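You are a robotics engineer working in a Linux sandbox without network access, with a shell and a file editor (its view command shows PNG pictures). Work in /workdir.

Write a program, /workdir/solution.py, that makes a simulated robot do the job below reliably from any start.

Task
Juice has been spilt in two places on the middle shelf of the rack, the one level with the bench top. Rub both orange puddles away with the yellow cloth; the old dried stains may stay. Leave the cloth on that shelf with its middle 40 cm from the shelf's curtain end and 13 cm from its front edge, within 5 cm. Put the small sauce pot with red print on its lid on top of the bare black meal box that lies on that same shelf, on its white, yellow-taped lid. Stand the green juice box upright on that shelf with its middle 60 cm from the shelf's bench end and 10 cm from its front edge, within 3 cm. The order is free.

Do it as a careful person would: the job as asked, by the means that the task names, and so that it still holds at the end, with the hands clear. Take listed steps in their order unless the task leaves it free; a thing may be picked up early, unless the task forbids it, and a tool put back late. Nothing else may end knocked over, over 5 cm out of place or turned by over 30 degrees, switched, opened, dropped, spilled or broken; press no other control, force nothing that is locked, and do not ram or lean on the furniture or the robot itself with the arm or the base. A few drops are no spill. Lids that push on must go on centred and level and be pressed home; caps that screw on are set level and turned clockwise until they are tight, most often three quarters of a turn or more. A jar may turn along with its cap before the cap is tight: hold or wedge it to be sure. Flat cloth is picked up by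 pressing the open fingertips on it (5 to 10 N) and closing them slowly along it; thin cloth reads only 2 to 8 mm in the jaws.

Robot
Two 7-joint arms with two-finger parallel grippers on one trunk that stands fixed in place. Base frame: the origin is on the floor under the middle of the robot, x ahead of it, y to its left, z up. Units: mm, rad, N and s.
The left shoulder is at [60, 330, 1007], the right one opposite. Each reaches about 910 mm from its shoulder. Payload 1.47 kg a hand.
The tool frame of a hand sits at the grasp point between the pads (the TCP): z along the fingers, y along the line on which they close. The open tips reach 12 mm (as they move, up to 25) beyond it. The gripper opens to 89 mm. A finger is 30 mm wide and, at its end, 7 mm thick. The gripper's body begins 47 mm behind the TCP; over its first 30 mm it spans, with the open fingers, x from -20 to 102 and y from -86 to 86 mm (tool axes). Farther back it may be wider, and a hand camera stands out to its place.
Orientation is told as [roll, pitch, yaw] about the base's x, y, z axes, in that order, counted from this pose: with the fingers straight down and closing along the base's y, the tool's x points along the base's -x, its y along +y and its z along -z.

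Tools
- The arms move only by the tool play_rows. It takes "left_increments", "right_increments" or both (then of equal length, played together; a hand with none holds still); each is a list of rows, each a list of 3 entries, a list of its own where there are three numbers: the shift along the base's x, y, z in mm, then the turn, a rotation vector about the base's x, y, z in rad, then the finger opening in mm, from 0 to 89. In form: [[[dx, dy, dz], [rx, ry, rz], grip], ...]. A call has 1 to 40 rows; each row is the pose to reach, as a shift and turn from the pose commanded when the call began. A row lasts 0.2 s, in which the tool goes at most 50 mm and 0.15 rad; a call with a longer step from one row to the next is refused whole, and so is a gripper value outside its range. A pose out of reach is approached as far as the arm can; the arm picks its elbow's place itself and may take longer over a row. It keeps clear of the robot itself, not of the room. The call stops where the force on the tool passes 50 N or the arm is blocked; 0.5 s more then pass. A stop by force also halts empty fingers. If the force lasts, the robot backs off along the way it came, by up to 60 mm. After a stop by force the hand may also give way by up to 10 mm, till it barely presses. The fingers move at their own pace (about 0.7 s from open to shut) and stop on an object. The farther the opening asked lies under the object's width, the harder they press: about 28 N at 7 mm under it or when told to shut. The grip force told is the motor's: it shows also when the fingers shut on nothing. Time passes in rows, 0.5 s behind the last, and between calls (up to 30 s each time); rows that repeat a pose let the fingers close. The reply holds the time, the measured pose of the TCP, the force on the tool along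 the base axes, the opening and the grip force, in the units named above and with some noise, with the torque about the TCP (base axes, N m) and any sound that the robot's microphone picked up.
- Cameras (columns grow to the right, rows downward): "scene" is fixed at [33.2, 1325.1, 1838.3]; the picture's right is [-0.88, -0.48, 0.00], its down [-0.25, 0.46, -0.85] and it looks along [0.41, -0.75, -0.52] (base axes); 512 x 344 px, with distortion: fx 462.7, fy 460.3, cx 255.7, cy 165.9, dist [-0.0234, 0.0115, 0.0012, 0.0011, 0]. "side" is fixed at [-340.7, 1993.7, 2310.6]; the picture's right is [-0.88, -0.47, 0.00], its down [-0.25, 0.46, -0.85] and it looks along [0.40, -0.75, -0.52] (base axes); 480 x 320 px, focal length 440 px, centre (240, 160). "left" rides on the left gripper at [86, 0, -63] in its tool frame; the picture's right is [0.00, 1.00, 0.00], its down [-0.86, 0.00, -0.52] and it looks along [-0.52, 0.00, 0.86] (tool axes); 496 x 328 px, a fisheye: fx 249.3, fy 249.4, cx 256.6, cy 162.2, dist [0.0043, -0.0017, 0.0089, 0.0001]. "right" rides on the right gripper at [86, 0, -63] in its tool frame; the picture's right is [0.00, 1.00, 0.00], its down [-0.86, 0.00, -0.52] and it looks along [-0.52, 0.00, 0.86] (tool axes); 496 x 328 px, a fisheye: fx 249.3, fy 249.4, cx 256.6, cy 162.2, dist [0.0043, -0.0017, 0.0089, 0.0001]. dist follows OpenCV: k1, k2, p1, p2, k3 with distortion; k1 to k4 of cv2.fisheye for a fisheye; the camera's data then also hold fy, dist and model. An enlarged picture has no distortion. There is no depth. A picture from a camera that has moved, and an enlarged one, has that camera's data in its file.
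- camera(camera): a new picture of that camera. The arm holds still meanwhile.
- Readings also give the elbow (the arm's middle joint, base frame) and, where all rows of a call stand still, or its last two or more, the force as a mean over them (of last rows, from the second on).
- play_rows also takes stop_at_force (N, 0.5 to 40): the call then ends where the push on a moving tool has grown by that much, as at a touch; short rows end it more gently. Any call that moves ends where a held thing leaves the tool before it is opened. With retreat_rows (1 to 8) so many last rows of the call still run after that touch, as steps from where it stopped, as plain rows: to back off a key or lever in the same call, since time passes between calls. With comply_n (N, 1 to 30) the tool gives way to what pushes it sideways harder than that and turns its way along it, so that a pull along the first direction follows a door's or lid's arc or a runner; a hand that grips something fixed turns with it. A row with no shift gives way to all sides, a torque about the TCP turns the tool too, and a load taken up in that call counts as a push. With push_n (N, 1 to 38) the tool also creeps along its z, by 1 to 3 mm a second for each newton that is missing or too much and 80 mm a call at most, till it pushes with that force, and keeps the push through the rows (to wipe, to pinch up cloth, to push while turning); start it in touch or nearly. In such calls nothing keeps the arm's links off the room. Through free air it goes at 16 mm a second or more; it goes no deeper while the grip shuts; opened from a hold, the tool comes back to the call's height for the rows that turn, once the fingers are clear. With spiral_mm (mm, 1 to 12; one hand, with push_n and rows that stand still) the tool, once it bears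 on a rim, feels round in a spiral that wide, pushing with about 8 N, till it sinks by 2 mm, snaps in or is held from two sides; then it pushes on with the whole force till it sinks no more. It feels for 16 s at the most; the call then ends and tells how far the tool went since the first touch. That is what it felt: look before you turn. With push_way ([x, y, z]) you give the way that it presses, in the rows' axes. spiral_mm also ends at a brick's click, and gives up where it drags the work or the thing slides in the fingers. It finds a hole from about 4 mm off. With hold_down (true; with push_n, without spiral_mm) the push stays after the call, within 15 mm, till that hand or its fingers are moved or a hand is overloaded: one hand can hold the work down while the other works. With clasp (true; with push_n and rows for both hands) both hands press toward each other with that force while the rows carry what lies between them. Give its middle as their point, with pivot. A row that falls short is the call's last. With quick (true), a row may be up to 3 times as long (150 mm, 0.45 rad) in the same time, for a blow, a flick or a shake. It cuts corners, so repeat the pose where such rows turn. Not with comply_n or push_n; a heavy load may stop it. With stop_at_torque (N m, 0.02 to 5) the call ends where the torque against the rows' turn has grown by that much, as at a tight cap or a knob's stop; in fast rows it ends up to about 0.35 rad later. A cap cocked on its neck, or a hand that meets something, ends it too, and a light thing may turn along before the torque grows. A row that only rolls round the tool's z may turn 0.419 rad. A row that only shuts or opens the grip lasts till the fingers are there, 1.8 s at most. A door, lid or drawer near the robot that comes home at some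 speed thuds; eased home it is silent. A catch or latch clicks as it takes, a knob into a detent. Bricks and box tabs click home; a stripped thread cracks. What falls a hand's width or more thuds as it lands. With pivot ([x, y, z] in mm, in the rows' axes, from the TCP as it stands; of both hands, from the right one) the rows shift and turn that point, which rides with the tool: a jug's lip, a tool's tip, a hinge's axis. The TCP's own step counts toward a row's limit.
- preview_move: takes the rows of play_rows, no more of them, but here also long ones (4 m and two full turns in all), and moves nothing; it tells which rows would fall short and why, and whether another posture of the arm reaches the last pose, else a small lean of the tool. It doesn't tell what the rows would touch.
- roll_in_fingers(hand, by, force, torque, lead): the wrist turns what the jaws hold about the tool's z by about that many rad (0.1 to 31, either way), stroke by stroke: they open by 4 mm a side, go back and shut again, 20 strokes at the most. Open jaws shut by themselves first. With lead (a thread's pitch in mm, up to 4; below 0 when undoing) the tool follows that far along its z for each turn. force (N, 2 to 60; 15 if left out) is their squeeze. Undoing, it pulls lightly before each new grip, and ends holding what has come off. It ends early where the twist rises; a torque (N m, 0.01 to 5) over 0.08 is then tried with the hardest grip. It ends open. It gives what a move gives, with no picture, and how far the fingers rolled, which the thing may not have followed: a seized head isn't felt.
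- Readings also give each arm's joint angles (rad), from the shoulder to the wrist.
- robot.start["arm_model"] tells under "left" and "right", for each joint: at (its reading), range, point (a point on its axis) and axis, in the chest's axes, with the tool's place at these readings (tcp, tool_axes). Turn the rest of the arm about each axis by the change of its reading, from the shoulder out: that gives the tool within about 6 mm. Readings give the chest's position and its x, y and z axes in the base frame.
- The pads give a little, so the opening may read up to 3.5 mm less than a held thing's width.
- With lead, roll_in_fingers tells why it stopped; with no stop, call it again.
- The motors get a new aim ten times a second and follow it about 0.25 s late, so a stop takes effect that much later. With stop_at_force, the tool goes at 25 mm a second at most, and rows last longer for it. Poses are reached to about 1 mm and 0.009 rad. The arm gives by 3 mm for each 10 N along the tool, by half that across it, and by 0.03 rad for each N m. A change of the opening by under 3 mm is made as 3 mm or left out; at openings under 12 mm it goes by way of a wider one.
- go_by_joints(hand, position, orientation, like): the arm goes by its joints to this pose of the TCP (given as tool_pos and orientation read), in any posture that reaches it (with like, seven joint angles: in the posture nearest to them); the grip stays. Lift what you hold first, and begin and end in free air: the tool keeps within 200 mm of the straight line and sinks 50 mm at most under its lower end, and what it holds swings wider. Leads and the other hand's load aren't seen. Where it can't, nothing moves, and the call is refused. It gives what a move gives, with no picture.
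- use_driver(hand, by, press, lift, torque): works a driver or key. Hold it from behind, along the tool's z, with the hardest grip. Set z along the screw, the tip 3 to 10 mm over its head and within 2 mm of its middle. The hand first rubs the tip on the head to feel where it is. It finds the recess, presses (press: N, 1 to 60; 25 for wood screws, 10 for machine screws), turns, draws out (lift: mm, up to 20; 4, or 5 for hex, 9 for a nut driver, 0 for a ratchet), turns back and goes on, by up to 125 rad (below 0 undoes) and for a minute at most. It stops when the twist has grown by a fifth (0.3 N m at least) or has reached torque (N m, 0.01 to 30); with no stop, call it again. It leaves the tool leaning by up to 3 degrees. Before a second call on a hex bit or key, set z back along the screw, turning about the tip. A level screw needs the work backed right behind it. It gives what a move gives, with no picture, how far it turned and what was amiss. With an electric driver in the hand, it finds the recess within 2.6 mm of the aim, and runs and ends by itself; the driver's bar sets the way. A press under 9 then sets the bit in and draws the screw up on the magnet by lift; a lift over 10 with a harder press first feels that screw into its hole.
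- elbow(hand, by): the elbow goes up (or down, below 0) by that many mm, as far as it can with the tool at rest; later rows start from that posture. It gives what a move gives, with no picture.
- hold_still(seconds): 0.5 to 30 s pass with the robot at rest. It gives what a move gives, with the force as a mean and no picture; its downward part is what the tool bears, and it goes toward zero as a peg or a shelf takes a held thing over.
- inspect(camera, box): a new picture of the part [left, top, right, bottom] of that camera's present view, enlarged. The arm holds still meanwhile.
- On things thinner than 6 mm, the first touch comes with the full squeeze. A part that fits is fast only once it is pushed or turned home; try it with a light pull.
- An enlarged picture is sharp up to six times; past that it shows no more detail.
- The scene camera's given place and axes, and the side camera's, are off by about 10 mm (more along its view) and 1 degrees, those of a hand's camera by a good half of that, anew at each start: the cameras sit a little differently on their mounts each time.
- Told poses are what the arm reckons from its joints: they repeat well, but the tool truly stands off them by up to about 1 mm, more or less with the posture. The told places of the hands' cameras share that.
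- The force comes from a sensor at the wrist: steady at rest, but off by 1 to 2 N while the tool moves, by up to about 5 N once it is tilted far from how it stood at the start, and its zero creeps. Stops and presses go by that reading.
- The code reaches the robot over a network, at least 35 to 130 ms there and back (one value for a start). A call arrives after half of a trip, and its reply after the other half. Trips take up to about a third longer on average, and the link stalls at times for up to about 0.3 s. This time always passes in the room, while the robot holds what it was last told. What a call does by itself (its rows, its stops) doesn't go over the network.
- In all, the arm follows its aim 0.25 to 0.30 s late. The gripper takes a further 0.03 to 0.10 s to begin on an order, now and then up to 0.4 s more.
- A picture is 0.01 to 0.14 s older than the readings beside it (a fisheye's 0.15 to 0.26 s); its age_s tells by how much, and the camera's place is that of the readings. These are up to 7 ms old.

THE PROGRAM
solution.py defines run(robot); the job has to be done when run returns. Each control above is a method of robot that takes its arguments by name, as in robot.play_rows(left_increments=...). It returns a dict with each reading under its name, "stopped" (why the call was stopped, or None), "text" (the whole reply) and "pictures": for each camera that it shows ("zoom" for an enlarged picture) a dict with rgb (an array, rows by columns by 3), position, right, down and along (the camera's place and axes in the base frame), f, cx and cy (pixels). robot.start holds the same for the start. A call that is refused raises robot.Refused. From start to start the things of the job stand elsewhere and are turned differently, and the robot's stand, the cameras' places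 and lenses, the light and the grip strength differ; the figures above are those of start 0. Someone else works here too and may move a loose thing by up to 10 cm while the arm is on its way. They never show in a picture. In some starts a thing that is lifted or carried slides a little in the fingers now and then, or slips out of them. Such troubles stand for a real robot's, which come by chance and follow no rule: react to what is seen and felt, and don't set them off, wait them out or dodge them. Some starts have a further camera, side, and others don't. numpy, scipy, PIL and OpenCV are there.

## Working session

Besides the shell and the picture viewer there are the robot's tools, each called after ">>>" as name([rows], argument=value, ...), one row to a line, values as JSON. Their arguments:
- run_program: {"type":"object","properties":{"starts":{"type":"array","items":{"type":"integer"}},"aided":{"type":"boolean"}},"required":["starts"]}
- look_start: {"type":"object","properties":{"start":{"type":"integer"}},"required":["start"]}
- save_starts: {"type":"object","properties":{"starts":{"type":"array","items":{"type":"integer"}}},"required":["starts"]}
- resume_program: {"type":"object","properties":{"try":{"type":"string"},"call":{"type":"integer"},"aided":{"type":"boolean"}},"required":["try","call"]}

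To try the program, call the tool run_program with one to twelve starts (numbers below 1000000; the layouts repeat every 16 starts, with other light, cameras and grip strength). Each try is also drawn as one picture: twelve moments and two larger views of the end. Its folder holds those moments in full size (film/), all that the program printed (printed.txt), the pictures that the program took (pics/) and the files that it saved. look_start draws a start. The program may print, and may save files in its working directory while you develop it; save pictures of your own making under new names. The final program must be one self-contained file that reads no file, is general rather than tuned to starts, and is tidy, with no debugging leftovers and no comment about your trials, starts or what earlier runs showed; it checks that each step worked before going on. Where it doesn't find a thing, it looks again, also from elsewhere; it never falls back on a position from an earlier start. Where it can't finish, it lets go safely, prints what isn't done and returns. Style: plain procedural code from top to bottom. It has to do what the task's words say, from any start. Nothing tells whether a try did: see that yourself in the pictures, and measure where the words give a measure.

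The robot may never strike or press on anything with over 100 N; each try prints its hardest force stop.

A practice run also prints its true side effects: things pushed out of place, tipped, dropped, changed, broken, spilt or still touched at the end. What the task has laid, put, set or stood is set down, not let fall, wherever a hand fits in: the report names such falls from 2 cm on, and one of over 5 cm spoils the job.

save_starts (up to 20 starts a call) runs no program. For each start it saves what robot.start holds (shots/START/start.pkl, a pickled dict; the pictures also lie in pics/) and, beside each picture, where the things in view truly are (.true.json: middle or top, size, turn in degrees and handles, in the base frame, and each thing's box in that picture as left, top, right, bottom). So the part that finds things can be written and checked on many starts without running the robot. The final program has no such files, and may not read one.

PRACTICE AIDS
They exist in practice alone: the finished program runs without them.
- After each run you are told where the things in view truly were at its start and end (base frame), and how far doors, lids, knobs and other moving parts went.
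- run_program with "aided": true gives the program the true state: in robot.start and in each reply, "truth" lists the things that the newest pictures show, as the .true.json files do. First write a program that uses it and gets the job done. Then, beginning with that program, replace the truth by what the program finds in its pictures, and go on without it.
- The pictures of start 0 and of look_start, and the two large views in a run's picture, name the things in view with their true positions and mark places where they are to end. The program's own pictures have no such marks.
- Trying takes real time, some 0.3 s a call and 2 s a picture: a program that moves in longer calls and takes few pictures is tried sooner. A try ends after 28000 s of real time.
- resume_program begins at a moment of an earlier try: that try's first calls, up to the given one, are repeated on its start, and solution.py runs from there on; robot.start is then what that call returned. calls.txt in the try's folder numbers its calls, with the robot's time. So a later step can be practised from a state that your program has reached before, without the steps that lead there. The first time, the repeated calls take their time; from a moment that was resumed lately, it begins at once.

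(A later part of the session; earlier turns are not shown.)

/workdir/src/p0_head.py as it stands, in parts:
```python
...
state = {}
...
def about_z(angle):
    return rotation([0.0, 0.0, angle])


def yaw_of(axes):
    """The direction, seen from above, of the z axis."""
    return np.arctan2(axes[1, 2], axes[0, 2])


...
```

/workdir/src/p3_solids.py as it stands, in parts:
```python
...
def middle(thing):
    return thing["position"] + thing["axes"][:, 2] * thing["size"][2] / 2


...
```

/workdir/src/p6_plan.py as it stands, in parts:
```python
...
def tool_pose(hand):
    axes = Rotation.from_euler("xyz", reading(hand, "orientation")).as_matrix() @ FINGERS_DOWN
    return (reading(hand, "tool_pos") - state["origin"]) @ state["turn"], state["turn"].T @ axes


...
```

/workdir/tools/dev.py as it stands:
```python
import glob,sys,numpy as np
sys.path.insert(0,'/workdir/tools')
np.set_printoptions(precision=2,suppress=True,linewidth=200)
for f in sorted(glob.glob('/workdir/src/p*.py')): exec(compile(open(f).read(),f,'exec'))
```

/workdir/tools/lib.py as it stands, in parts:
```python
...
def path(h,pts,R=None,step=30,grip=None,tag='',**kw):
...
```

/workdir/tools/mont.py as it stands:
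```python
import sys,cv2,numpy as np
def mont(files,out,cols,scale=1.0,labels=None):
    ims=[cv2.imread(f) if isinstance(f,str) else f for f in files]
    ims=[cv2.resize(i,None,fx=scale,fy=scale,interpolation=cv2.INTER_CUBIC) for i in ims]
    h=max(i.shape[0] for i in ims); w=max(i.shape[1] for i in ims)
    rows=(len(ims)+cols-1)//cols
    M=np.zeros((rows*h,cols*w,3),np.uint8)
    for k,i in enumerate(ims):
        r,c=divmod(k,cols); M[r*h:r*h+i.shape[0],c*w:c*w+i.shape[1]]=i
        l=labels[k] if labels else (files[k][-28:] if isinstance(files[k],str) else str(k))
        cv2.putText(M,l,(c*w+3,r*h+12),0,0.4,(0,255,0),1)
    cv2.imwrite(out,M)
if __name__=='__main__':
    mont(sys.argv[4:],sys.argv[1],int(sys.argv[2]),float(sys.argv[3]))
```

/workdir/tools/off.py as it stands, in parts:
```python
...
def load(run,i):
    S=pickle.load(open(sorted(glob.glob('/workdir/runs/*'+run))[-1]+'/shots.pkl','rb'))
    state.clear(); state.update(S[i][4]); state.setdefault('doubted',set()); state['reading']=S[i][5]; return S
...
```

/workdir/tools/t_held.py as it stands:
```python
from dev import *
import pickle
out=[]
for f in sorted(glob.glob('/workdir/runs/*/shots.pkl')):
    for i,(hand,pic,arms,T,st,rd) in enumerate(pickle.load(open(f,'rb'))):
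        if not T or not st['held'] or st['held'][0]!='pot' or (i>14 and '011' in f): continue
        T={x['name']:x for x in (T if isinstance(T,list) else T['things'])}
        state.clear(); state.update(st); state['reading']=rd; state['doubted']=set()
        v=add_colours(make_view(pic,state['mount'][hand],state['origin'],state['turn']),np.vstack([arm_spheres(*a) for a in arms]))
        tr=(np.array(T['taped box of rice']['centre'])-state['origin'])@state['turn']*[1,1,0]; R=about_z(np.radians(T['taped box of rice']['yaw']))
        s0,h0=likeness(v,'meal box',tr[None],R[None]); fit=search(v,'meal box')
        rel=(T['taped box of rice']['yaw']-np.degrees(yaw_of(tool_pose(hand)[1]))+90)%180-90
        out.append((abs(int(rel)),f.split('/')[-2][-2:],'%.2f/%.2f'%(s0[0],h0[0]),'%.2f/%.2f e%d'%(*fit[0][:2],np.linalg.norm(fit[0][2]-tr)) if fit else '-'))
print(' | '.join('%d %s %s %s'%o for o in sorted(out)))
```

```bash
cd /workdir && python3 tools/brief.py 020 | cut -c1-700
```

```text
020_start41 L9 |wipe#5 |pot#7 |0.]#13 END t=148.4 real=795 looks=19 
020_start61 L13 |wipe#7 |pot#9 |0.]#15 |0.]#19 |pot#38 |pot#66 END t=520.9 real=1814 looks=94 Not done: putting the pot on the meal box
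020_start65 L1 |wipe#7 |pot#10 |0.]#16 END t=170.5 real=717 looks=23 
020_start66 L2 |wipe#7 |pot#9 |0.]#15 END t=176.4 real=848 looks=21 
020_start77 L13 |wipe#7 |pot#10 |0.]#16 NOOPT END t=201.8 real=861 looks=22 
020_start85 L5 |wipe#5 |pot#7 cost0.76 |0.]#13 END t=152.8 real=775 looks=19 
020_start98 L2 |wipe#7 |pot#9 STOP[stopped in row 8 (right hand): the held thing left the tool; the commanded pose is now the] SET_DOWN-FAIL |pot#17 cost0.66 PICK_UP-FAIL cost0.67 PICK_UP-FAIL PICK_UP-FAIL PICK_UP-FAIL PICK_UP-FAIL PICK_UP-FAIL PICK_UP-FAIL PICK_UP-FAIL |0.]#39 |pot#44 cost0.66 PICK_UP-FAIL PICK_UP-FAIL PICK_UP-FAIL PICK_UP-FAIL cost0.61 PICK_UP-FAIL cost0.61 PICK_UP-FAIL PICK_UP-FAIL cost0.61 PICK_UP-FAIL |pot#70 cost0.66 PICK_UP-FAIL cost0.61 PICK_UP-FAIL cost0.61 PICK_UP-FAIL cost0.61 PICK_UP-FAIL cost0.61 PICK_UP-FAIL PICK_UP-FAIL PICK_UP-FAIL PICK_UP-FAIL END t=501.7 real=1795 looks=95 Not done: putting the pot on the meal box
020_start100 L4 |wipe#5 |pot#7 cost0.73 |0.]#13 END t=152.0 real=792 looks=18 
```

```bash
cd /workdir && awk '/>transfer pot/{f=1} f' runs/020_start98/log.txt | grep -v joints | sed 's/ c([^)]*)//; s/ b([^)]*)//; s/ wet.*//; s/clean([^)]*)//' | cut -c1-200 | head -70
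```

```text
 91.9  675 >transfer pot
 91.9  678   plan right cost 0.19 total 0.37 [153. 103.  33.] yaw -0.69 pitch 0.65 vias 1 1.1s
 91.9  678 >pick_up pot
 97.6  686    play l 5 [-149.  760.  251.] yaw 0.01 pitch 0.65 w 88.3 g 0 F [-1.3  0.8 -0.2]  
102.1  698    play r 11 [121. 130.  89.] yaw -0.69 pitch 0.65 w 84.0 g 0 F [-0.1 -0.3  1.3]  
102.1  700   look#9 r mpb m(114,245,0,2) j(200,459,0,-3) p(152,100,0,0)
102.1  700     truth  chill(153,102,16,y-146.0,t0) taped(115,245,25,y-177.0,t0) juice(201,460,59,y-90.0,t0)
103.7  704    play r 2 [133. 118.  65.] yaw -0.71 pitch 0.65 w 84.0 g 0 F [ 0.2 -0.7  1.2]  
103.7  706   look#10 r pb m(114,245,0,2) j(200,459,0,-3) p(153,100,0,0)
103.7  706     truth  chill(153,102,16,y-146.0,t0) taped(115,245,25,y-177.0,t0) juice(201,460,59,y-90.0,t0)
106.9  711    play r 6 [153. 101.  34.] yaw -0.69 pitch 0.65 w 84.0 g 0 F [-0.1 -0.6  1. ] ['stop_at_force'] 
108.7  715    play r 1 [153. 101.  34.] yaw -0.69 pitch 0.65 w 51.6 g 16 F [-0.3 -0.5  3.7]  
108.7  715 <pick_up True
108.7  715 >set_down right 54.0
110.0  718    play r 3 [153. 101.  50.] yaw -0.69 pitch 0.65 w 51.6 g 16 F [ 0.  -0.5  0.6]  
110.0  718 >sight_box right 54.0
110.0  719   plan right cost 0.25 total 0.36 [153. 101. 100.] yaw -0.42 pitch 0.65 vias 2 0.4s
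113.0  726    play r 9 [153. 101. 100.] yaw -0.42 pitch 0.65 w 51.6 g 16 F [-0.7 -0.4  0.7]  
113.0  728   look#11 r b m(114,245,0,2) j(200,459,0,-3) p(153,101,67,16)
113.0  728     truth  chill(153,102,83,y-130.0,t0) taped(115,245,25,y-177.0,t0) juice(201,460,59,y-90.0,t0)
113.0  728   plan right cost 0.04 total 0.11 [ 54. 164. 100.] yaw -0.04 pitch 0.65 vias 1 0.1s
115.7  734    play r 12 [ 97. 146. 102.] yaw -0.19 pitch 0.65 w 46.4 g 0 F [-0.8 -0.6  1.4]  stopped in row 8 (right hand): the held thing left the tool; the commanded pose is now the measured one
115.7  734 <sight_box False
115.7  734 <set_down False
115.7  734 >put_away right 54.0 [152.6 100.    0. ]
116.8  736    play r 1 [ 97. 146. 102.] yaw -0.19 pitch 0.65 w 78.5 g 0 F [-0.8 -0.5  1.1]  
118.4  739    play r 5 [ 70. 151. 166.] yaw -0.19 pitch 0.65 w 78.5 g 0 F [-1.1 -0.5  1. ]  
118.4  739 <put_away False
121.2  748    play r 5 [-13. 146. 219.] yaw 0.07 pitch 0.90 w 88.8 g 0 F [-2.1 -0.6  1.1]  
121.2  749   look#12 r mjb m(114,243,0,3) j(200,455,0,2)
121.2  749     truth  chill(15,168,16,y-101.0,t180) taped(115,245,25,y-177.0,t0) juice(201,460,59,y-90.0,t0)
123.8  756    play r 2 [-69. 112. 220.] yaw 0.22 pitch 0.90 w 88.8 g 0 F [-2.3 -0.6  1.1]  
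123.8  757   look#13 r mjb m(111,244,0,3) j(195,456,0,2)
123.8  757     truth  chill(15,168,16,y-101.0,t180) taped(115,245,25,y-177.0,t0) juice(201,460,59,y-90.0,t0)
128.7  768    play r 9 [  7. 208. 220.] yaw -0.35 pitch 0.90 w 88.8 g 0 F [-1.  -0.7  1.6]  
128.7  769   look#14 r mjb m(113,244,0,3) j(201,458,0,1)
128.7  769     truth  chill(15,168,16,y-101.0,t180) taped(115,245,25,y-177.0,t0) juice(201,460,59,y-90.0,t0)
131.6  774    play r 7 [-30. 200. 220.] yaw 0.11 pitch 0.90 w 88.8 g 0 F [-2.1 -0.5  1.5]  
131.6  776   look#15 r mjb m(114,243,0,2) j(201,457,0,2)
131.6  776     truth  chill(15,168,16,y-101.0,t180) taped(115,245,25,y-177.0,t0) juice(201,460,59,y-90.0,t0)
134.0  780    play r 4 [110. 201. 220.] yaw 0.09 pitch 0.90 w 88.8 g 0 F [-2.  -0.5  1.2]  
134.0  781   look#16 r mjpb m(113,244,0,2) j(203,460,0,4) p(34,160,0,0)
134.0  781     truth  chill(15,168,16,y-101.0,t180) taped(115,245,25,y-177.0,t0) juice(201,460,59,y-90.0,t0)
134.0  781 <transfer True
134.0  781 >transfer pot
134.0  784   plan right cost 0.45 total 0.66 [ 34. 160.  33.] yaw 0.79 pitch 0.65 vias 0 0.6s
134.0  784 >pick_up pot
139.6  796    play r 8 [ 17. 145.  99.] yaw 0.79 pitch 0.65 w 84.0 g 0 F [-2.3 -0.3  0.7]  
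139.6  798   look#17 r mb m(113,244,0,2) j(203,460,0,4) p(34,160,0,0)
139.6  798     truth  chill(15,168,16,y-101.0,t180) taped(115,245,25,y-177.0,t0) juice(201,460,59,y-90.0,t0)
139.6  798 <pick_up False
145.7  811    play r 10 [-67. 117. 220.] yaw 0.38 pitch 0.90 w 88.8 g 0 F [-2.6 -0.4  1.3]  
145.7  812   look#18 r mjpb m(113,244,0,3) j(203,460,0,4) p(34,160,0,0)
145.7  812     truth  chill(15,168,16,y-101.0,t180) taped(115,245,25,y-177.0,t0) juice(201,460,59,y-90.0,t0)
145.7  815   plan right cost 0.44 total 0.67 [ 34. 160.  33.] yaw 0.79 pitch 0.65 vias 2 1.4s
145.7  815 >pick_up pot
151.6  824    play r 8 [ 18. 144.  99.] yaw 0.79 pitch 0.65 w 84.0 g 0 F [-2.2  0.   0.9]  
151.6  825   look#19 r mpb m(113,244,0,3) j(203,460,0,4) p(34,160,0,0)
151.6  825     truth  chill(15,168,16,y-101.0,t180) taped(115,245,25,y-177.0,t0) juice(201,460,59,y-90.0,t0)
153.3  829    play r 2 [ 24. 151.  72.] yaw 0.78 pitch 0.65 w 84.0 g 0 F [-2.4  0.   0.6]  
153.3  830   look#20 r mb m(113,244,0,3) j(203,460,0,4)
153.3  830     truth  chill(15,168,16,y-101.0,t180) taped(115,245,25,y-177.0,t0) juice(201,460,59,y-90.0,t0)
155.0  833    play r 2 [ 18. 144.  99.] yaw 0.80 pitch 0.66 w 84.0 g 0 F [-2.2 -0.2  0.5]  
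155.0  834   look#21 r mb m(113,244,0,3) j(203,460,0,4)
155.0  834     truth  chill(15,168,16,y-101.0,t180) taped(115,245,25,y-177.0,t0) juice(201,460,59,y-90.0,t0)
155.0  834 <pick_up False
161.4  849    play r 10 [-68. 119. 220.] yaw 0.37 pitch 0.90 w 88.8 g 0 F [-2.5 -0.3  1.2]  
161.4  851   look#22 r mjb m(113,244,0,3) j(203,460,0,4)
161.4  851     truth  chill(15,168,16,y-101.0,t180) taped(115,245,25,y-177.0,t0) juice(201,460,59,y-90.0,t0)
163.9  855    play r 5 [-107.   64.  220.] yaw 0.51 pitch 0.90 w 88.8 g 0 F [-2.8 -0.2  1.2]  
```

```bash
cd /workdir && awk '/>transfer pot/{f=1} f' runs/013_start85/log.txt | grep -v joints | sed 's/ c([^)]*)//; s/ b([^)]*)//; s/ j([^)]*)//; s/ wet.*//; s/clean([^)]*)//; s/juice([^)]*)//' | cut -c1-150 | head -26; cd tools; python3 t_held.py
```

```text
 37.3  101 >transfer pot
 37.3  104   plan right cost 0.30 total 0.51 [178. 204.  33.] yaw -0.19 pitch 0.65 vias 1 1.0s
 37.3  104 >pick_up pot
 42.9  112    play l 7 [-200.  713.  251.] yaw -0.01 pitch 0.66 w 88.8 g 0 F [-0.4  0.2 -0.6]  
 46.5  118    play r 14 [136. 211.  87.] yaw -0.19 pitch 0.66 w 84.2 g 0 F [-0.4 -0.3 -0.1]  
 46.5  119   look#5 r pb m(58,204,0,76) p(178,200,0,0)
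 46.5  119     truth  chill(176,202,17,y-96.0,t0) taped(70,254,26,y75.0,t0) 
 48.2  122    play r 2 [152. 209.  66.] yaw -0.18 pitch 0.65 w 84.2 g 0 F [-0.2  0.2  0.1]  
 48.2  125   look#6 r pb m(58,204,0,76) p(177,200,0,0)
 48.2  125     truth  chill(176,202,17,y-96.0,t0) taped(70,254,26,y75.0,t0) 
 51.2  132    play r 6 [176. 200.  33.] yaw -0.18 pitch 0.65 w 84.2 g 0 F [-0.3  0.3  0. ] ['stop_at_force'] 
 53.2  137    play r 1 [176. 200.  33.] yaw -0.19 pitch 0.65 w 52.1 g 16 F [-0.1 -0.1  0.1]  
 53.2  137 <pick_up True
 53.2  137 >set_down right 54.0
 54.5  140    play r 3 [176. 200.  50.] yaw -0.19 pitch 0.65 w 52.1 g 16 F [-0.2 -0.2 -0.6]  
 54.5  141   plan right cost 0.05 total 0.22 [ 57. 204.  99.] yaw -0.11 pitch 0.65 vias 2 0.7s
 59.0  153    play r 15 [ 57. 205.  99.] yaw -0.11 pitch 0.64 w 52.1 g 16 F [ 0.   0.  -0.6]  
 59.0  154   look#7 r b m(58,204,0,76) p(58,204,65,5)
 59.0  154     truth  chill(57,204,82,y-93.0,t0) taped(70,254,26,y75.0,t0) 
 62.4  164    play r 11 [ 58. 204.  84.] yaw -0.11 pitch 0.65 w 52.1 g 16 F [-0.2  0.2  0.2] ['stop_at_force'] stopped in row 10 (right hand): the for
 63.4  166    play r 1 [ 58. 204.  84.] yaw -0.10 pitch 0.65 w 77.9 g 0 F [-0.2  0.1 -0.1]  
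 65.0  169    play r 5 [ 26. 208. 146.] yaw -0.11 pitch 0.65 w 77.9 g 0 F [-0.2  0.3  0.2]  
 65.0  169 <set_down True
 66.9  172    play r 5 [-112.  204.  220.] yaw 0.16 pitch 0.90 w 88.8 g 0 F [-0.8  0.3 -0.3]  
 66.9  175   look#8 r mjpb m(68,254,0,74) p(58,202,50,5)
 66.9  175     truth  chill(58,203,68,y-93.0,t0) taped(70,254,26,y75.0,t0) 
1 50 0.58/0.25 0.54/0.29 e24 | 1 66 0.92/0.37 0.91/0.37 e1 | 1 72 0.61/0.30 0.54/0.33 e29 | 2 68 0.54/0.21 0.58/0.26 e226 | 3 00 0.46/0.03 - | 3 61 0.43/0.13 0.63/0.78 e494 | 3 77 0.42/0.11 0.65/0.77 e487 | 3 93 0.49/0.05 0.68/0.69 e483 | 4 66 0.99/0.93 0.99/0.93 e1 | 4 92 0.92/0.93 0.98/0.93 e2 | 5 66 0.94/0.93 0.99/0.93 e3 | 6 61 0.90/0.93 0.98/0.93 e4 | 6 77 0.99/0.93 0.99/0.93 e0 | 6 93 0.97/0.93 0.99/0.93 e1 | 7 66 0.61/0.27 0.46/0.03 e281 | 7 66 0.62/0.26 0.46/0.03 e292 | 7 92 0.89/0.95 0.95/1.00 e5 | 8 61 0.58/0.24 - | 8 65 0.71/0.06 0.74/0.17 e73 | 8 77 0.56/0.22 - | 9 56 0.62/0.32 0.29/0.46 e20 | 9 60 0.61/0.27 0.76/0.54 e301 | 9 88 0.61/0.29 0.59/0.30 e16 | 9 92 0.62/0.24 0.28/0.59 e161 | 17 61 0.60/0.29 0.30/0.45 e12 | 17 77 0.62/0.27 0.47/0.30 e127 | 17 93 0.56/0.28 0.30/0.43 e13 | 20 00 0.98/0.90 0.99/0.89 e1 | 23 00 0.57/0.21 0.59/0.33 e267 | 23 36 0.61/0.25 0.46/0.03 e347 | 26 82 0.87/0.37 0.43/0.61 e35 | 26 98 0.54/0.22 - | 27 66 0.54/0.20 - | 27 66 0.54/0.20 - | 28 49 0.61/0.28 0.41/0.46 e20 | 28 65 0.84/0.29 0.43/0.58 e46 | 28 81 0.60/0.27 0.39/0.53 e31 | 32 78 0.74/0.28 0.57/0.22 e38 | 33 62 0.74/0.27 0.38/0.49 e25 | 33 63 0.84/0.27 0.55/0.26 e267 | 34 65 0.98/0.89 0.99/0.89 e2 | 36 65 0.84/0.25 0.53/0.33 e116 | 45 80 0.89/0.38 0.78/0.24 e41 | 47 51 0.93/0.44 0.66/0.23 e35 | 48 41 0.84/0.91 0.98/0.90 e5 | 50 42 0.96/0.45 0.69/0.22 e59 | 51 41 0.46/0.03 - | 55 67 0.95/0.47 0.54/0.54 e12 | 55 83 0.90/0.51 0.93/0.50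 e6 | 62 64 0.95/0.48 0.79/0.19 e39 | 63 41 0.78/0.38 0.43/0.62 e44 | 64 73 0.95/0.36 0.69/0.19 e40 | 66 43 0.96/0.43 0.45/0.61 e36 | 69 38 0.95/0.52 0.69/0.53 e225 | 70 85 0.60/0.09 0.62/0.21 e72 | 71 32 0.93/0.45 0.59/0.30 e237 | 71 55 0.98/0.57 0.73/0.19 e48 | 72 37 0.96/0.52 0.70/0.13 e52 | 72 85 0.98/0.52 0.73/0.15 e46 | 73 85 0.96/0.47 0.51/0.51 e12 | 74 85 0.46/0.03 - | 76 85 0.87/0.57 0.96/0.60 e2 | 76 85 0.94/0.58 0.97/0.57 e2 | 81 85 0.97/0.54 0.97/0.54 e0
```

```bash
cd /workdir && awk '/>transfer pot/{f=1} f' runs/020_start61/log.txt | grep -v -E "joints|play" | sed 's/ c([^)]*)//; s/ b([^)]*)//; s/ wet.*//; s/clean([^)]*)//' | cut -c1-150 | head -64
```

```text
 96.4  644 >transfer pot
 96.4  653   plan left cost 0.06 total 0.28 [ 46. 471.  33.] yaw -0.12 pitch 0.65 vias 1 6.9s
 96.4  653 >pick_up pot
108.9  674   look#9 l p m(116,200,0,-1) j(200,461,0,-2) p(46,472,0,0)
108.9  674     truth  chill(46,468,16,y34.0,t0) taped(114,198,25,y179.0,t0) juice(200,457,59,y-90.0,t0)
111.0  680   look#10 l p m(116,200,0,-1) j(200,461,0,-2) p(46,472,0,0)
111.0  680     truth  chill(46,468,16,y34.0,t0) taped(114,198,25,y179.0,t0) juice(200,457,59,y-90.0,t0)
115.5  691 <pick_up True
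115.5  691 >set_down left 54.0
116.8  694 >sight_box left 54.0
116.8  694   plan left cost 0.00 total 0.07 [ 47. 472.  98.] yaw -0.07 pitch 0.65 vias 0 0.0s
118.4  702   look#11 l  m(116,200,0,-1) j(200,461,0,-2) p(47,472,66,2)
118.4  702     truth  chill(47,472,82,y35.0,t0) taped(114,198,25,y179.0,t0) juice(200,457,59,y-90.0,t0)
118.4  702   plan left cost 0.03 total 0.10 [ 55. 279.  98.] yaw -0.13 pitch 0.65 vias 1 0.0s
123.7  717   look#12 l mb m(115,202,0,-1) j(200,461,0,-2) p(56,279,66,-1)
123.7  717     truth  chill(55,279,82,y33.0,t0) taped(114,198,25,y179.0,t0) juice(200,457,59,y-90.0,t0)
123.7  717 <sight_box True
123.7  717   plan left cost 0.04 total 0.08 [115. 202.  98.] yaw -0.32 pitch 0.65 vias 2 0.0s
126.9  727   look#13 l b m(115,202,0,-1) j(200,461,0,-2) p(115,201,65,-12)
126.9  727     truth  chill(114,202,81,y21.0,t0) taped(114,198,25,y179.0,t0) juice(200,457,59,y-90.0,t0)
133.0  742 <set_down True
134.8  747   look#14 l mjpb m(115,202,0,-1) j(200,457,0,2) p(116,203,50,-12)
134.8  747     truth  chill(115,202,67,y21.0,t0) taped(114,198,25,y179.0,t0) juice(200,457,59,y-90.0,t0)
134.8  747 <transfer True
134.8  747 >transfer juice [100. 600.   0.]
134.8  748   plan left cost 0.07 total 0.23 [200. 457.  68.] yaw 0.04 pitch 1.05 vias 0 1.5s
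134.8  748 >pick_up juice
139.6  761   look#15 l j m(115,202,0,-1) j(202,460,0,2) p(116,203,50,-12)
139.6  761     truth  chill(115,202,67,y21.0,t0) taped(114,198,25,y179.0,t0) juice(200,457,59,y-90.0,t0)
141.8  767   look#16 l j m(115,202,0,-1) j(202,460,0,2) p(116,203,50,-12)
141.8  767     truth  chill(115,202,67,y21.0,t0) taped(114,198,25,y179.0,t0) juice(200,457,59,y-90.0,t0)
147.0  779 <pick_up True
147.0  779 >set_down left 48.0 [100. 600.   0.]
148.4  785   plan left cost 0.00 total 0.09 [100. 600.  90.] yaw 0.08 pitch 1.05 vias 2 0.0s
152.6  802   look#17 l  m(115,202,0,-1) j(100,601,22,5) p(116,203,50,-12)
152.6  802     truth  chill(115,202,67,y21.0,t0) taped(114,198,25,y179.0,t0) juice(101,600,61,y-83.0,t18)
157.7  819 <set_down True
160.5  827   look#18 l mjbc m(115,202,0,-1) p(116,203,50,-12) j(101,599,18,-173 T90)
160.5  827     truth  chill(115,202,67,y21.0,t0) taped(114,198,25,y179.0,t0) juice(43,591,18,y-83.0,t90)
160.5  827 <transfer True
160.5  827 >transfer juice [100. 600.   0.]
160.5  829   plan left cost 0.06 total 0.32 [ 22. 590.  33.] yaw 0.12 pitch 0.35 vias 1 1.7s
160.5  829 >pick_up juice
166.3  845   look#19 l j m(115,202,0,-1) p(116,203,50,-12) j(101,604,18,-171 T90)
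166.3  845     truth  chill(115,202,67,y21.0,t0) taped(114,198,25,y179.0,t0) juice(43,591,18,y-83.0,t90)
168.3  852   look#20 l j m(115,202,0,-1) p(116,203,50,-12) j(101,605,18,-171 T90)
168.3  852     truth  chill(115,202,67,y21.0,t0) taped(114,198,25,y179.0,t0) juice(43,591,18,y-83.0,t90)
173.3  866 <pick_up True
173.3  866 >set_down left 48.0 [100. 600.   0.]
174.7  873   plan left cost 0.13 total 0.23 [ 87. 592. 102.] yaw 0.38 pitch 1.22 vias 1 0.7s
182.3  901   look#21 l  p(116,203,50,-12) j(100,600,22,22)
182.3  901     truth  chill(115,202,67,y21.0,t0) taped(114,198,25,y179.0,t0) juice(100,598,80,y112.0,t2)
188.8  924 <set_down True
198.7  954   look#22 l jbc p(116,203,50,-12) j(102,602,0,18)
198.7  954     truth  chill(115,202,67,y21.0,t0) taped(114,198,25,y179.0,t0) juice(99,599,59,y112.0,t0)
198.7  954 <transfer True
201.9  962   look#23 l jbc p(116,203,50,-12) j(101,602,0,18)
201.9  962     truth  chill(115,202,67,y21.0,t0) taped(114,198,25,y179.0,t0) juice(99,599,59,y112.0,t0)
211.4  986   look#24 r jpb p(115,206,50,-12) j(101,602,0,18)
211.4  986     truth  chill(115,202,67,y21.0,t0) taped(114,198,25,y179.0,t0) juice(99,599,59,y112.0,t0)
214.3  994   look#25 r jpb p(116,206,50,-12) j(101,602,0,18)
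214.3  994     truth  chill(115,202,67,y21.0,t0) taped(114,198,25,y179.0,t0) juice(99,599,59,y112.0,t0)
218.2 1002   look#26 r jpb p(115,205,50,-12) j(40,523,0,164)
218.2 1002     truth  chill(115,202,67,y21.0,t0) taped(114,198,25,y179.0,t0) juice(99,599,59,y112.0,t0)
```

```bash
cd /workdir && awk '/>transfer juice/{f=1} f' runs/020_start61/log.txt | grep -E "play" | cut -c1-170 | head -11; grep -E "look#" runs/020_start61/log.txt | sed -n '25,48p' | sed 's/ c([^)]*)//; s/ b([^)]*)//; s/ wet.*//' | cut -c1-110; cat tools/shots.py; python3 tools/shots.py '020_start61:16,17,21,24,26,27' 3 1
```

```text
139.6  759    play l 10 [141. 454. 102.] yaw 0.04 pitch 1.04 w 77.5 g 0 F [-0.1  0.7  0.4]  
141.8  765    play l 2 [163. 455.  89.] yaw 0.04 pitch 1.05 w 77.5 g 0 F [0.  0.3 0.2]  
145.2  774    play l 6 [202. 461.  68.] yaw 0.04 pitch 1.05 w 77.5 g 0 F [-0.2  0.4  0.1] ['stop_at_force'] 
147.0  779    play l 1 [202. 460.  68.] yaw 0.04 pitch 1.05 w 45.6 g 14 F [-0.2  0.4  0.1]  
148.4  785    play l 4 [202. 460.  90.] yaw 0.04 pitch 1.05 w 45.6 g 14 F [-0.4  0.7 -1.4]  
152.6  800    play l 16 [100. 601.  91.] yaw 0.09 pitch 1.05 w 45.6 g 14 F [-0.1  0.8 -1.5]  
155.0  809    play l 14 [100. 600.  90.] yaw 0.09 pitch 1.05 w 45.1 g 14 F [ 0.1  0.1 -0.4] ['stop_at_force'] stopped in row 3 (left hand): the force on the tool changed 
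156.2  814    play l 1 [100. 600.  90.] yaw 0.09 pitch 1.05 w 72.1 g 0 F [-0.5  0.5  1. ]  
157.7  819    play l 4 [ 52. 596. 119.] yaw 0.08 pitch 1.05 w 72.1 g 0 F [-0.3  0.5  0.1]  
160.5  825    play l 8 [ -2. 557. 219.] yaw 0.34 pitch 0.90 w 88.8 g 0 F [-0.1  0.4  0. ]  
166.3  843    play l 7 [ -3. 587.  99.] yaw 0.13 pitch 0.34 w 78.0 g 0 F [-0.3  0.6 -0.1]  
211.4  986   look#24 r jpb p(115,206,50,-12) j(101,602,0,18)
214.3  994   look#25 r jpb p(116,206,50,-12) j(101,602,0,18)
218.2 1002   look#26 r jpb p(115,205,50,-12) j(40,523,0,164)
221.9 1014   look#27 r jpb p(119,205,50,-12) j(104,608,0,22)
224.9 1024   look#28 r jpb p(116,205,50,-12) j(101,596,0,22)
227.7 1033   look#29 r pb p(115,206,50,-12) j(101,596,0,22)
232.1 1045   look#30 r jpb p(115,206,50,-12) j(99,607,0,23)
235.5 1055   look#31 r jpb p(115,206,50,-12) j(99,607,0,21)
245.3 1077   look#32 l jbc p(115,206,50,-12) j(102,601,0,18)
248.7 1088   look#33 l j p(115,206,50,-12) j(99,599,0,20)
253.0 1099   look#34 l jc p(115,206,50,-12) j(99,603,0,28)
255.4 1106   look#35 l jc p(115,206,50,-12) j(99,603,0,28)
258.6 1113   look#36 l c p(115,206,50,-12) j(99,603,0,28)
260.9 1119   look#37 l  p(115,206,50,-12) j(99,603,0,28)
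273.3 1153   look#38 r jpb p(115,206,50,-12) j(99,603,0,28)
278.0 1166   look#39 r jp p(115,206,50,-12) j(40,524,0,164)
282.9 1179   look#40 r jpb p(118,206,50,-12) j(102,607,0,23)
286.8 1190   look#41 r jpb p(116,206,50,-12) j(100,599,0,22)
290.2 1200   look#42 r pb p(115,206,50,-12) j(100,599,0,22)
294.2 1211   look#43 r jpb p(115,206,50,-12) j(102,606,0,22)
296.9 1218   look#44 r jpb p(115,206,50,-12) j(98,607,0,22)
306.8 1240   look#45 l jb p(115,206,50,-12) j(103,601,0,20)
309.0 1245   look#46 l j p(115,206,50,-12) j(98,598,0,21)
312.5 1253   look#47 l jc p(115,206,50,-12) j(97,606,0,28)
# python3 tools/shots.py RUN idx,idx,.. cols scale  -> v/a.png (pictures of log.txt's look#)
import sys,glob,pickle,cv2,numpy as np
sys.path.insert(0,'/workdir/tools')
from mont import mont
ims=[];lab=[]
for spec in sys.argv[1].split('+'):
    run,idx=spec.split(':')
    S=pickle.load(open(sorted(glob.glob('/workdir/runs/*'+run))[-1]+'/shots.pkl','rb'))
    for i in eval('['+idx+']'):
        im=S[i][1]['rgb'][...,::-1]; ims.append(cv2.convertScaleAbs(im,alpha=min(2.5,105/im.mean()))); lab.append('%s #%d'%(run,i))
mont(ims,'/workdir/v/a.png',int(sys.argv[2]),float(sys.argv[3]),lab)
```

View /workdir/v/a.png

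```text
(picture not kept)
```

```bash
cd /workdir && cat src/p4_things.py
```

```text
# ---------------------------------------------------------------- finding the things

def ramp(values, low, high):
    return np.float32(np.clip((values - low) / (high - low), 0, 1))


def circle(radius, height, count=16):
    angles = np.arange(count) * 2 * np.pi / count
    return np.c_[radius * np.cos(angles), radius * np.sin(angles), np.full(count, float(height))]


def paint_spheres(view, spheres, mask):
    """Mark in the mask where the spheres show."""
    offsets = spheres[:, :3] - view["position"]
    distance = np.linalg.norm(offsets, axis=1)
    ahead = (offsets @ view["axes"][2] > 0.35 * distance) & (distance > spheres[:, 3] + 20)
    for sphere, sight in zip(spheres[ahead], offsets[ahead]):
        across = unit(np.cross(sight, view["axes"][0]))
        ring = circle(sphere[3] + 4, 0, 12)[:, :2] @ [across, unit(np.cross(sight, across))]
        cv2.fillConvexPoly(mask, cv2.convexHull(np.int32(project(view, sphere[:3] + ring).round())), 1)


def add_colours(view, robot_spheres):
    """Add to a view how well each pixel fits each colour, and which pixels show more than the robot."""
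    hidden = np.uint8(~lens_mask(view))
    posts = grid([POST / 2], [POST / 2, SHELF_LENGTH - POST / 2], np.arange(0, HEADROOM, 20), [0.6 * POST])
    paint_spheres(view, np.vstack([robot_spheres, posts]), hidden)
    view["free"] = np.float32(1 - hidden)
    logs = np.log(cv2.GaussianBlur(view["rgb"].astype(np.float32), (0, 0), 0.9) + 4)
    tones = np.dstack([logs[..., 0] - logs[..., 1], logs[..., 1] - logs[..., 2], logs.mean(2)])
    pixels = project(view, grid(np.arange(10, SHELF_DEPTH, 10), np.arange(10, SHELF_LENGTH, 10), [0]))
    shelf = sample(tones, pixels)[sample(view["free"], pixels) > 0.99]
    grey = shelf[(np.abs(shelf[:, 0]) < 0.25) & (np.abs(shelf[:, 1] + 0.08) < 0.25)]
    view["tones"] = tones - (np.median(grey, 0) if len(grey) > 30 else np.median(tones[hidden == 0], 0))
    warm, yellow, light = view["tones"].transpose(2, 0, 1)
    light = light - np.clip(cv2.GaussianBlur(light, (0, 0), 12), -0.4, 0)
    slope = np.linalg.norm(np.gradient(cv2.GaussianBlur(tones, (0, 0), 0.8) * [1.5, 1.5, 1], axis=(0, 1)), axis=(0, 3))
    red = ramp(warm - 0.9 * np.maximum(yellow - 0.05, 0), 0.05, 0.2)
    green = ramp(-warm + 0.3 * np.minimum(yellow, 0.5), 0.15, 0.35) * ramp(yellow, -0.05, 0.1)
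    cloth = ramp(yellow - 3.5 * np.abs(warm - 0.1), 0.9, 1.3)
    fabric = cv2.dilate(cv2.erode(ramp(yellow - 6 * warm, 0.5, 0.9) * cloth, np.ones((5, 5))), np.ones((13, 13)))
    amber = ramp(yellow, 0.45, 0.8) * ramp(warm - 0.085 * yellow, -0.04, 0.03) * (1 - fabric)
    view["colours"] = {
        "red": red, "green": green, "amber": amber, "cloth": cloth,
        "print": red * ramp(light, -0.95, -0.55),
        "carton": np.maximum(green, red),
        "white": ramp(np.hypot(warm, 0.8 * (yellow - 0.05)), 0.2, 0.09) * ramp(light, -0.65, -0.3),
        "brown": ramp(warm, 0.07, 0.14) * ramp(yellow, 0.17, 0.27) * ramp(yellow, 0.8, 0.6),
        "edge": cv2.dilate(ramp(slope, 0.012, 0.035), np.ones((3, 3)))}
    return view


def patch(colour, points, *normals):
    """Points that show a colour (or with "not", any other) when the camera lies on the side of all normals."""
    return colour, points, [np.broadcast_to(normal, points.shape) for normal in normals]


def mirrored(points):
    """The points and their mirror images across the thing's two upright middle planes."""
    return np.vstack([points * [x, y, 1] for x in (1, -1) for y in (1, -1)])


def outward(points, axis):
    return np.sign(points) * np.eye(3)[axis]


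def pot_looks():
    wall = np.vstack([circle(19.5, 5), circle(20.5, 11)])
    return [patch("print", np.vstack([circle(2, 32, 4), circle(5, 32, 8)]), UP),
            patch("white", np.vstack([circle(15, 32), circle(22, 32)]), UP),
            patch("not carton", np.vstack([circle(13, 32), circle(21, 32)]), UP),
            patch("red", wall, unit(wall * [1, 1, 0]) - 0.55 * UP)]


def meal_box_looks():
    lengthwise = np.linspace(5, 51, 5)
    beyond = mirrored(grid([2, 6], [58, 62], [50]))
    rim = np.vstack([grid([20, 38, 56], [54], [48]), [[77, 46, 48]], grid([85], [8, 24], [48])])
    return [patch("amber", mirrored(grid([2, 6], lengthwise, [50])), UP),
            patch("amber", mirrored(grid([2, 6], [48, 52], [50])), UP),
            patch("not amber", np.vstack([mirrored(grid([12], lengthwise, [50])), beyond]), UP),
            patch("white", grid([22, 48, 72], [-38, -18, 18, 38], [50]), UP),
            patch("white", grid([-22, -48, -72], [-38, -18, 18, 38], [50]), UP),
            patch("edge", mirrored(rim), UP)]


def juice_looks():
    x, y, top = 17.0, 21.0, 105.0
    face = mirrored(grid([x], [y - 7, y - 3], [10, 22, 34, 46, 76, top - 3]))
    side = mirrored(grid([3, x - 5], [y], [30, 45, 60, 75]))
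    beside = mirrored(grid([x], [y + 3], [10, 30, 50, 70, 85]))
    below = mirrored(grid([x], [4, 12, y - 3], [-5]))
    rim = mirrored(np.vstack([grid([x + 3], [14, y - 3], [top]), grid([3, 9, x - 3], [y + 4], [top])]))
    return [patch("amber", np.vstack([circle(4, 118, 4), circle(10.5, 118, 12)]), UP),
            patch("carton", face, outward(face, 0)),
            patch("green", mirrored(grid([x - 6, x - 3], [y - 6, y - 3], [top])), UP),
            patch("not carton", np.vstack([side, beside, below]),
                  np.vstack([outward(side, 1), outward(beside, 0), outward(below, 0)])),
            patch("not carton", rim, UP, -np.sign(rim) * (np.abs(rim) > [x, y, top]))]


def fallen_juice_looks():
    x, y, top = 17.0, 21.0, 105.0
    face = mirrored(grid([x], [y - 7, y - 3], [10, 22, 34, 46, 76, top - 3]))
    side, flap = mirrored(grid([3, x - 5], [y], [15, 30, 45, 60, 75])), mirrored(grid([2, 7], [y], [top - 6]))
    ends = mirrored(grid([x - 4], [y - 7, y - 4], [0, top]))
    beside = mirrored(grid([x + 2], [y + 4], [10, 30, 50, 70, 85]))
    cap, corners = circle(10, 115, 12), mirrored(grid([x + 3], [y + 3], [-3, top + 4]))
    return [patch("amber", cap, unit(cap * [1, 1, 0]) + 0.4 * UP),
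            patch("carton", np.vstack([face, flap, ends]),
                  np.vstack([outward(face, 0), outward(flap, 1), outward(ends - 50 * UP, 2)])),
            patch("edge", np.vstack([face, side]), np.vstack([outward(face, 0), outward(side, 1)])),
            patch("not carton", np.vstack([side, beside]), np.vstack([outward(side, 1), outward(beside, 0)])),
            patch("not carton", corners, outward(corners, 0))]


def bag_looks():
    x, y = 67.0, 101.0
    face = mirrored(grid([x], [20, 60, y - 10], [8, 30, 60]))
    side = mirrored(grid([15, x - 15], [y], [8, 30, 60]))
    around = mirrored(np.vstack([grid([x + 6], [20, 60, y - 8], [0]), grid([15, x - 15], [y + 6], [0])]))
    beside = mirrored(grid([x], [y + 7], [8, 30, 60]))
    return [patch("brown", np.vstack([face, side]), np.vstack([outward(face, 0), outward(side, 1)])),
            patch("not brown", around, np.sign(around) * (np.abs(around) > [x, y, 1])),
            patch("not brown", beside, outward(beside, 0), -outward(beside, 1))]


LOOKS = {"meal box": meal_box_looks(), "juice": juice_looks(), "pot": pot_looks(), "bag": bag_looks()}
FALLEN_LOOKS = fallen_juice_looks()

# The poses to try for each thing: the colour that points to it, that colour's height, the spacing and the turns.
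SEARCH = {"meal box": ("amber", 50, 7.0, np.arange(0, np.pi, np.pi / 16)),
          "juice": ("amber", 118, 6.0, np.arange(0, np.pi, np.pi / 8)),
          "pot": ("print", 32, 4.0, np.zeros(1)),
          "bag": ("brown", 20, 20.0, np.arange(0, np.pi, np.pi / 12))}

# The juice box fallen on a wide face or a narrow one: the height of its axis, and its axes with the cap toward x.
FALLEN = [(18.0, rotation([0, np.pi / 2, 0])), (22.0, rotation([0, np.pi / 2, 0]) @ about_z(np.pi / 2))]


def likeness(view, name, positions, turns):
    """How well the thing in each of these poses agrees with the view, and how much of it is in sight."""
    patches = LOOKS[name] if standing(turns[0]) else FALLEN_LOOKS
    points = np.vstack([part[1] for part in patches])
    world = positions[:, None] + points @ turns.transpose(0, 2, 1)
    pixels, free = project(view, world), in_sight(view, world, name)
    sight = unit(np.einsum("nij,ni->nj", turns, view["position"] - positions)[:, None] - points)
    logs, shown, first = 0.0, 0.0, 0
    for colour, part, normals in patches:
        span = slice(first, first + len(part))
        facing = np.prod([ramp(np.sum(sight[:, span] * normal, -1), 0.0, 0.15) for normal in normals], 0)
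        weight, doubt = facing * free[:, span], 0.03 * len(part)
        value = sample(view["colours"][colour.split()[-1]], pixels[:, span])
        value = 1 - value if colour.startswith("not") else value
        unseen = 0.6 if first else 0.1
        logs = logs + np.log((np.sum(weight * value, 1) + doubt * unseen) / (np.sum(weight, 1) + doubt) + 0.01)
        shown = shown + (np.sum(weight, 1) + doubt) / (np.sum(facing, 1) + doubt)
        first += len(part)
    return np.exp(logs / len(patches)), shown / len(patches)


def refine(view, name, positions, turns):
    """From these poses on, the one that fits best: (likeness, part in sight, position of the foot, axes)."""
    _, _, spacing, yaws = SEARCH[name]
    nudges = grid([-spacing, 0, spacing], [-spacing, 0, spacing], [0], [-0.2, 0, 0.2] if len(yaws) > 1 else [0])
    for scale, keep in ((0.7, 8), (0.5, 6), (0.35, 4), (0.25, 2), (0.15, 2), (0.1, 1), (0.0, 1)):
        scores, shown = likeness(view, name, positions, turns)
        best = np.argsort(-scores * shown ** 0.15)[:keep]
        fit = scores[best[0]], shown[best[0]], positions[best[0]], turns[best[0]]
        spins = Rotation.from_rotvec(np.outer(scale * nudges[:, 3], UP)).as_matrix()
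        positions = (positions[best, None] + scale * nudges[:, :3]).reshape(-1, 3)
        turns = (spins @ turns[best, None]).reshape(-1, 3, 3)
    return fit


def spots_of(view, colour, height, spacing, most):
    """The places over the shelf, at that height, where the view shows most of a colour."""
    lines, columns = np.nonzero(view["colours"][colour] * view["free"] > 0.5)
    spots = on_level(view, np.c_[columns, lines], height)[:, :2]
    spots = spots[np.all((spots > -10) & (spots < [SHELF_DEPTH, SHELF_LENGTH]), 1)]
    spots, counts = np.unique((spots / spacing).round(), axis=0, return_counts=True)
    return spacing * spots[np.argsort(-counts)[:most]]


def search(view, name, level=0.0):
    """The best fit in the whole view of the thing standing at that level, as a list of one or none."""
    colour, height, spacing, yaws = SEARCH[name]
    spots = spots_of(view, colour, level + height, spacing, 400)
    positions = np.repeat(np.c_[spots, np.full(len(spots), level)], len(yaws), 0)
    turns = np.tile([about_z(yaw) for yaw in yaws], (len(spots), 1, 1))
    return [refine(view, name, positions, turns)] if len(spots) else []


def search_fallen(view):
    """The best fits of the juice box lying on the shelf."""
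    fits = []
    for height, axes in FALLEN:
        spots = spots_of(view, "green", 25, 10.0, 80)
        turns = np.tile([about_z(yaw) @ axes for yaw in np.arange(0, 2 * np.pi, np.pi / 12)], (len(spots), 1, 1))
        middles = np.repeat(np.c_[spots, np.full(len(spots), height)], 24, 0)
        fits += [refine(view, "juice", middles - 55 * turns[:, :, 2], turns)] if len(spots) else []
    return fits
```

```bash
cd /workdir/tools && cat > t_slide.py <<'E'
from dev import *
import pickle,os
def samples(kind):
    if os.path.exists('/tmp/held_%s.pkl'%kind): return pickle.load(open('/tmp/held_%s.pkl'%kind,'rb'))
    out=[]
    for f in sorted(glob.glob('/workdir/runs/*/shots.pkl')):
        S=pickle.load(open(f,'rb'))
        for i,s in enumerate(S):
            if len(s)<6 or not s[3] or not s[4]['held'] or s[4]['held'][0]!=kind: continue
            T={x['name']:x for x in (s[3] if isinstance(s[3],list) else s[3]['things'])}
            n={'juice':'juice box','pot':'chilli sauce pot'}[kind]
            if n in T: out.append((f.split('/')[-2],i,s,T[n],T.get('lid')))
    pickle.dump(out,open('/tmp/held_%s.pkl'%kind,'wb')); return out
if __name__=='__main__':
    for run,i,s,T,lid in samples('juice'):
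        state.clear(); state.update(s[4]); state['reading']=s[5]
        j=state['things']['juice']; p,R=tool_pose(s[0]); c=(np.array(T['centre'])-state['origin'])@state['turn']
        print(run[:3],run[9:],i,'pitch %.2f'%np.arccos(-R[2,2]),'camz %.0f'%((s[1]['position']-state['origin'])[2]),((c-middle(j))@about_z(yaw_of(R))).round(),'t',T.get('tilt'),end=' | ')
E
python3 t_slide.py
```

```text
009 32 52 pitch 1.00 camz 192 [ 2. -1. -2.] t 0 | 010 36 12 pitch 1.10 camz 192 [-2. -1.  1.] t 0 | 010 37 10 pitch 1.10 camz 191 [-1. -1. -3.] t 4 | 010 38 12 pitch 1.20 camz 190 [2. 1. 2.] t 0 | 010 41 11 pitch 1.10 camz 193 [-2.  0.  1.] t 0 | 010 42 10 pitch 1.10 camz 192 [ 1. -0.  0.] t 1 | 010 43 12 pitch 1.10 camz 192 [ 0. -0. -1.] t 0 | 011 49 16 pitch 1.15 camz 190 [ -2.  -0. -12.] t 6 | 011 50 16 pitch 1.15 camz 191 [  2.   1. -13.] t 1 | 011 51 10 pitch 1.15 camz 190 [-1.  0. -2.] t 0 | 011 55 10 pitch 1.05 camz 192 [ 0. -1. -1.] t 0 | 011 56 10 pitch 1.15 camz 191 [-0.  0. -1.] t 1 | 011 60 10 pitch 1.15 camz 192 [-2.  0.  1.] t 1 | 011 61 18 pitch 1.14 camz 192 [-2. -0. -1.] t 0 | 011 62 10 pitch 1.15 camz 191 [-2.  0.  1.] t 0 | 011 63 10 pitch 1.05 camz 192 [-1.  0. -1.] t 0 | 011 64 10 pitch 1.05 camz 191 [-2.  0.  1.] t 0 | 012 65 12 pitch 1.15 camz 194 [-2.  0.  1.] t 0 | 012 66 24 pitch 1.15 camz 194 [  2.   1. -17.] t 0 | 012 67 13 pitch 1.15 camz 195 [-2.  0. -1.] t 0 | 012 68 13 pitch 1.05 camz 196 [-2.  0.  1.] t 0 | 012 72 13 pitch 1.15 camz 195 [-4.  1. -2.] t 4 | 012 73 13 pitch 1.15 camz 195 [-2.  0. -2.] t 5 | 012 77 12 pitch 1.05 camz 198 [-1. -0. -1.] t 0 | 012 78 12 pitch 1.15 camz 194 [-4.  2.  1.] t 0 | 013 80 14 pitch 1.81 camz 172 [0. 0. 1.] t 1 | 013 81 19 pitch 1.92 camz 161 [17. -2. -2.] t 4 | 013 82 16 pitch 1.92 camz 160 [-0.  3. -1.] t 3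 | 013 83 15 pitch 1.12 camz 51 [ 0. -0. -0.] t 0 | 013 85 14 pitch 1.81 camz 170 [-1. -0.  1.] t 1 | 013 88 17 pitch 1.02 camz 62 [ 0.  4. -2.] t 3 | 020 100 15 pitch 1.05 camz 198 [-1. -1. -0.] t 0 | 020 41 15 pitch 1.15 camz 196 [ 3.  1. -2.] t 0 | 020 61 17 pitch 1.05 camz 197 [  1.  -1. -20.] t 18 | 020 61 21 pitch 1.22 camz 43 [-1. -2. -1.] t 2 | 020 65 18 pitch 1.15 camz 196 [-2. -0. -0.] t 0 | 020 66 17 pitch 1.15 camz 195 [-1. -0. -0.] t 0 | 020 77 18 pitch 1.05 camz 197 [-2. -0. -1.] t 0 | 020 85 15 pitch 1.15 camz 194 [  2.  -0. -22.] t 1 | 020 98 41 pitch 1.15 camz 196 [ -0.   1. -20.] t 5 | 
```

```bash
cd /workdir/tools && python3 - <<'E'
from t_slide import *
for run,i,s,T,lid in samples('pot'):
    state.clear(); state.update(s[4]); state['reading']=s[5]
    j=state['things']['pot']; p,R=tool_pose(s[0]); c=(np.array(T['centre'])-state['origin'])@state['turn']
    d=((c-middle(j))@about_z(yaw_of(R))).round()
    if abs(d[2])>3 or T.get('tilt')>3: print(run[:3],run[9:],i,'pitch %.2f'%np.arccos(-R[2,2]),d,'t',T.get('tilt'),end=' | ')
print(len(samples('pot')))
E
cd ..; python3 tools/shots.py '020_start77:18+020_start61:17+020_start85:15+020_start98:41+011_start49:16+010_start38:12+012_start73:13+009_start32:52' 4 0.75
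```

```text
009 32 6 pitch 0.75 [ 3. -1. -8.] t 1 | 011 56 20 pitch 0.75 [ 18. -64. -13.] t 0 | 012 73 9 pitch 0.96 [ 1.  0. -5.] t 2 | 66
```

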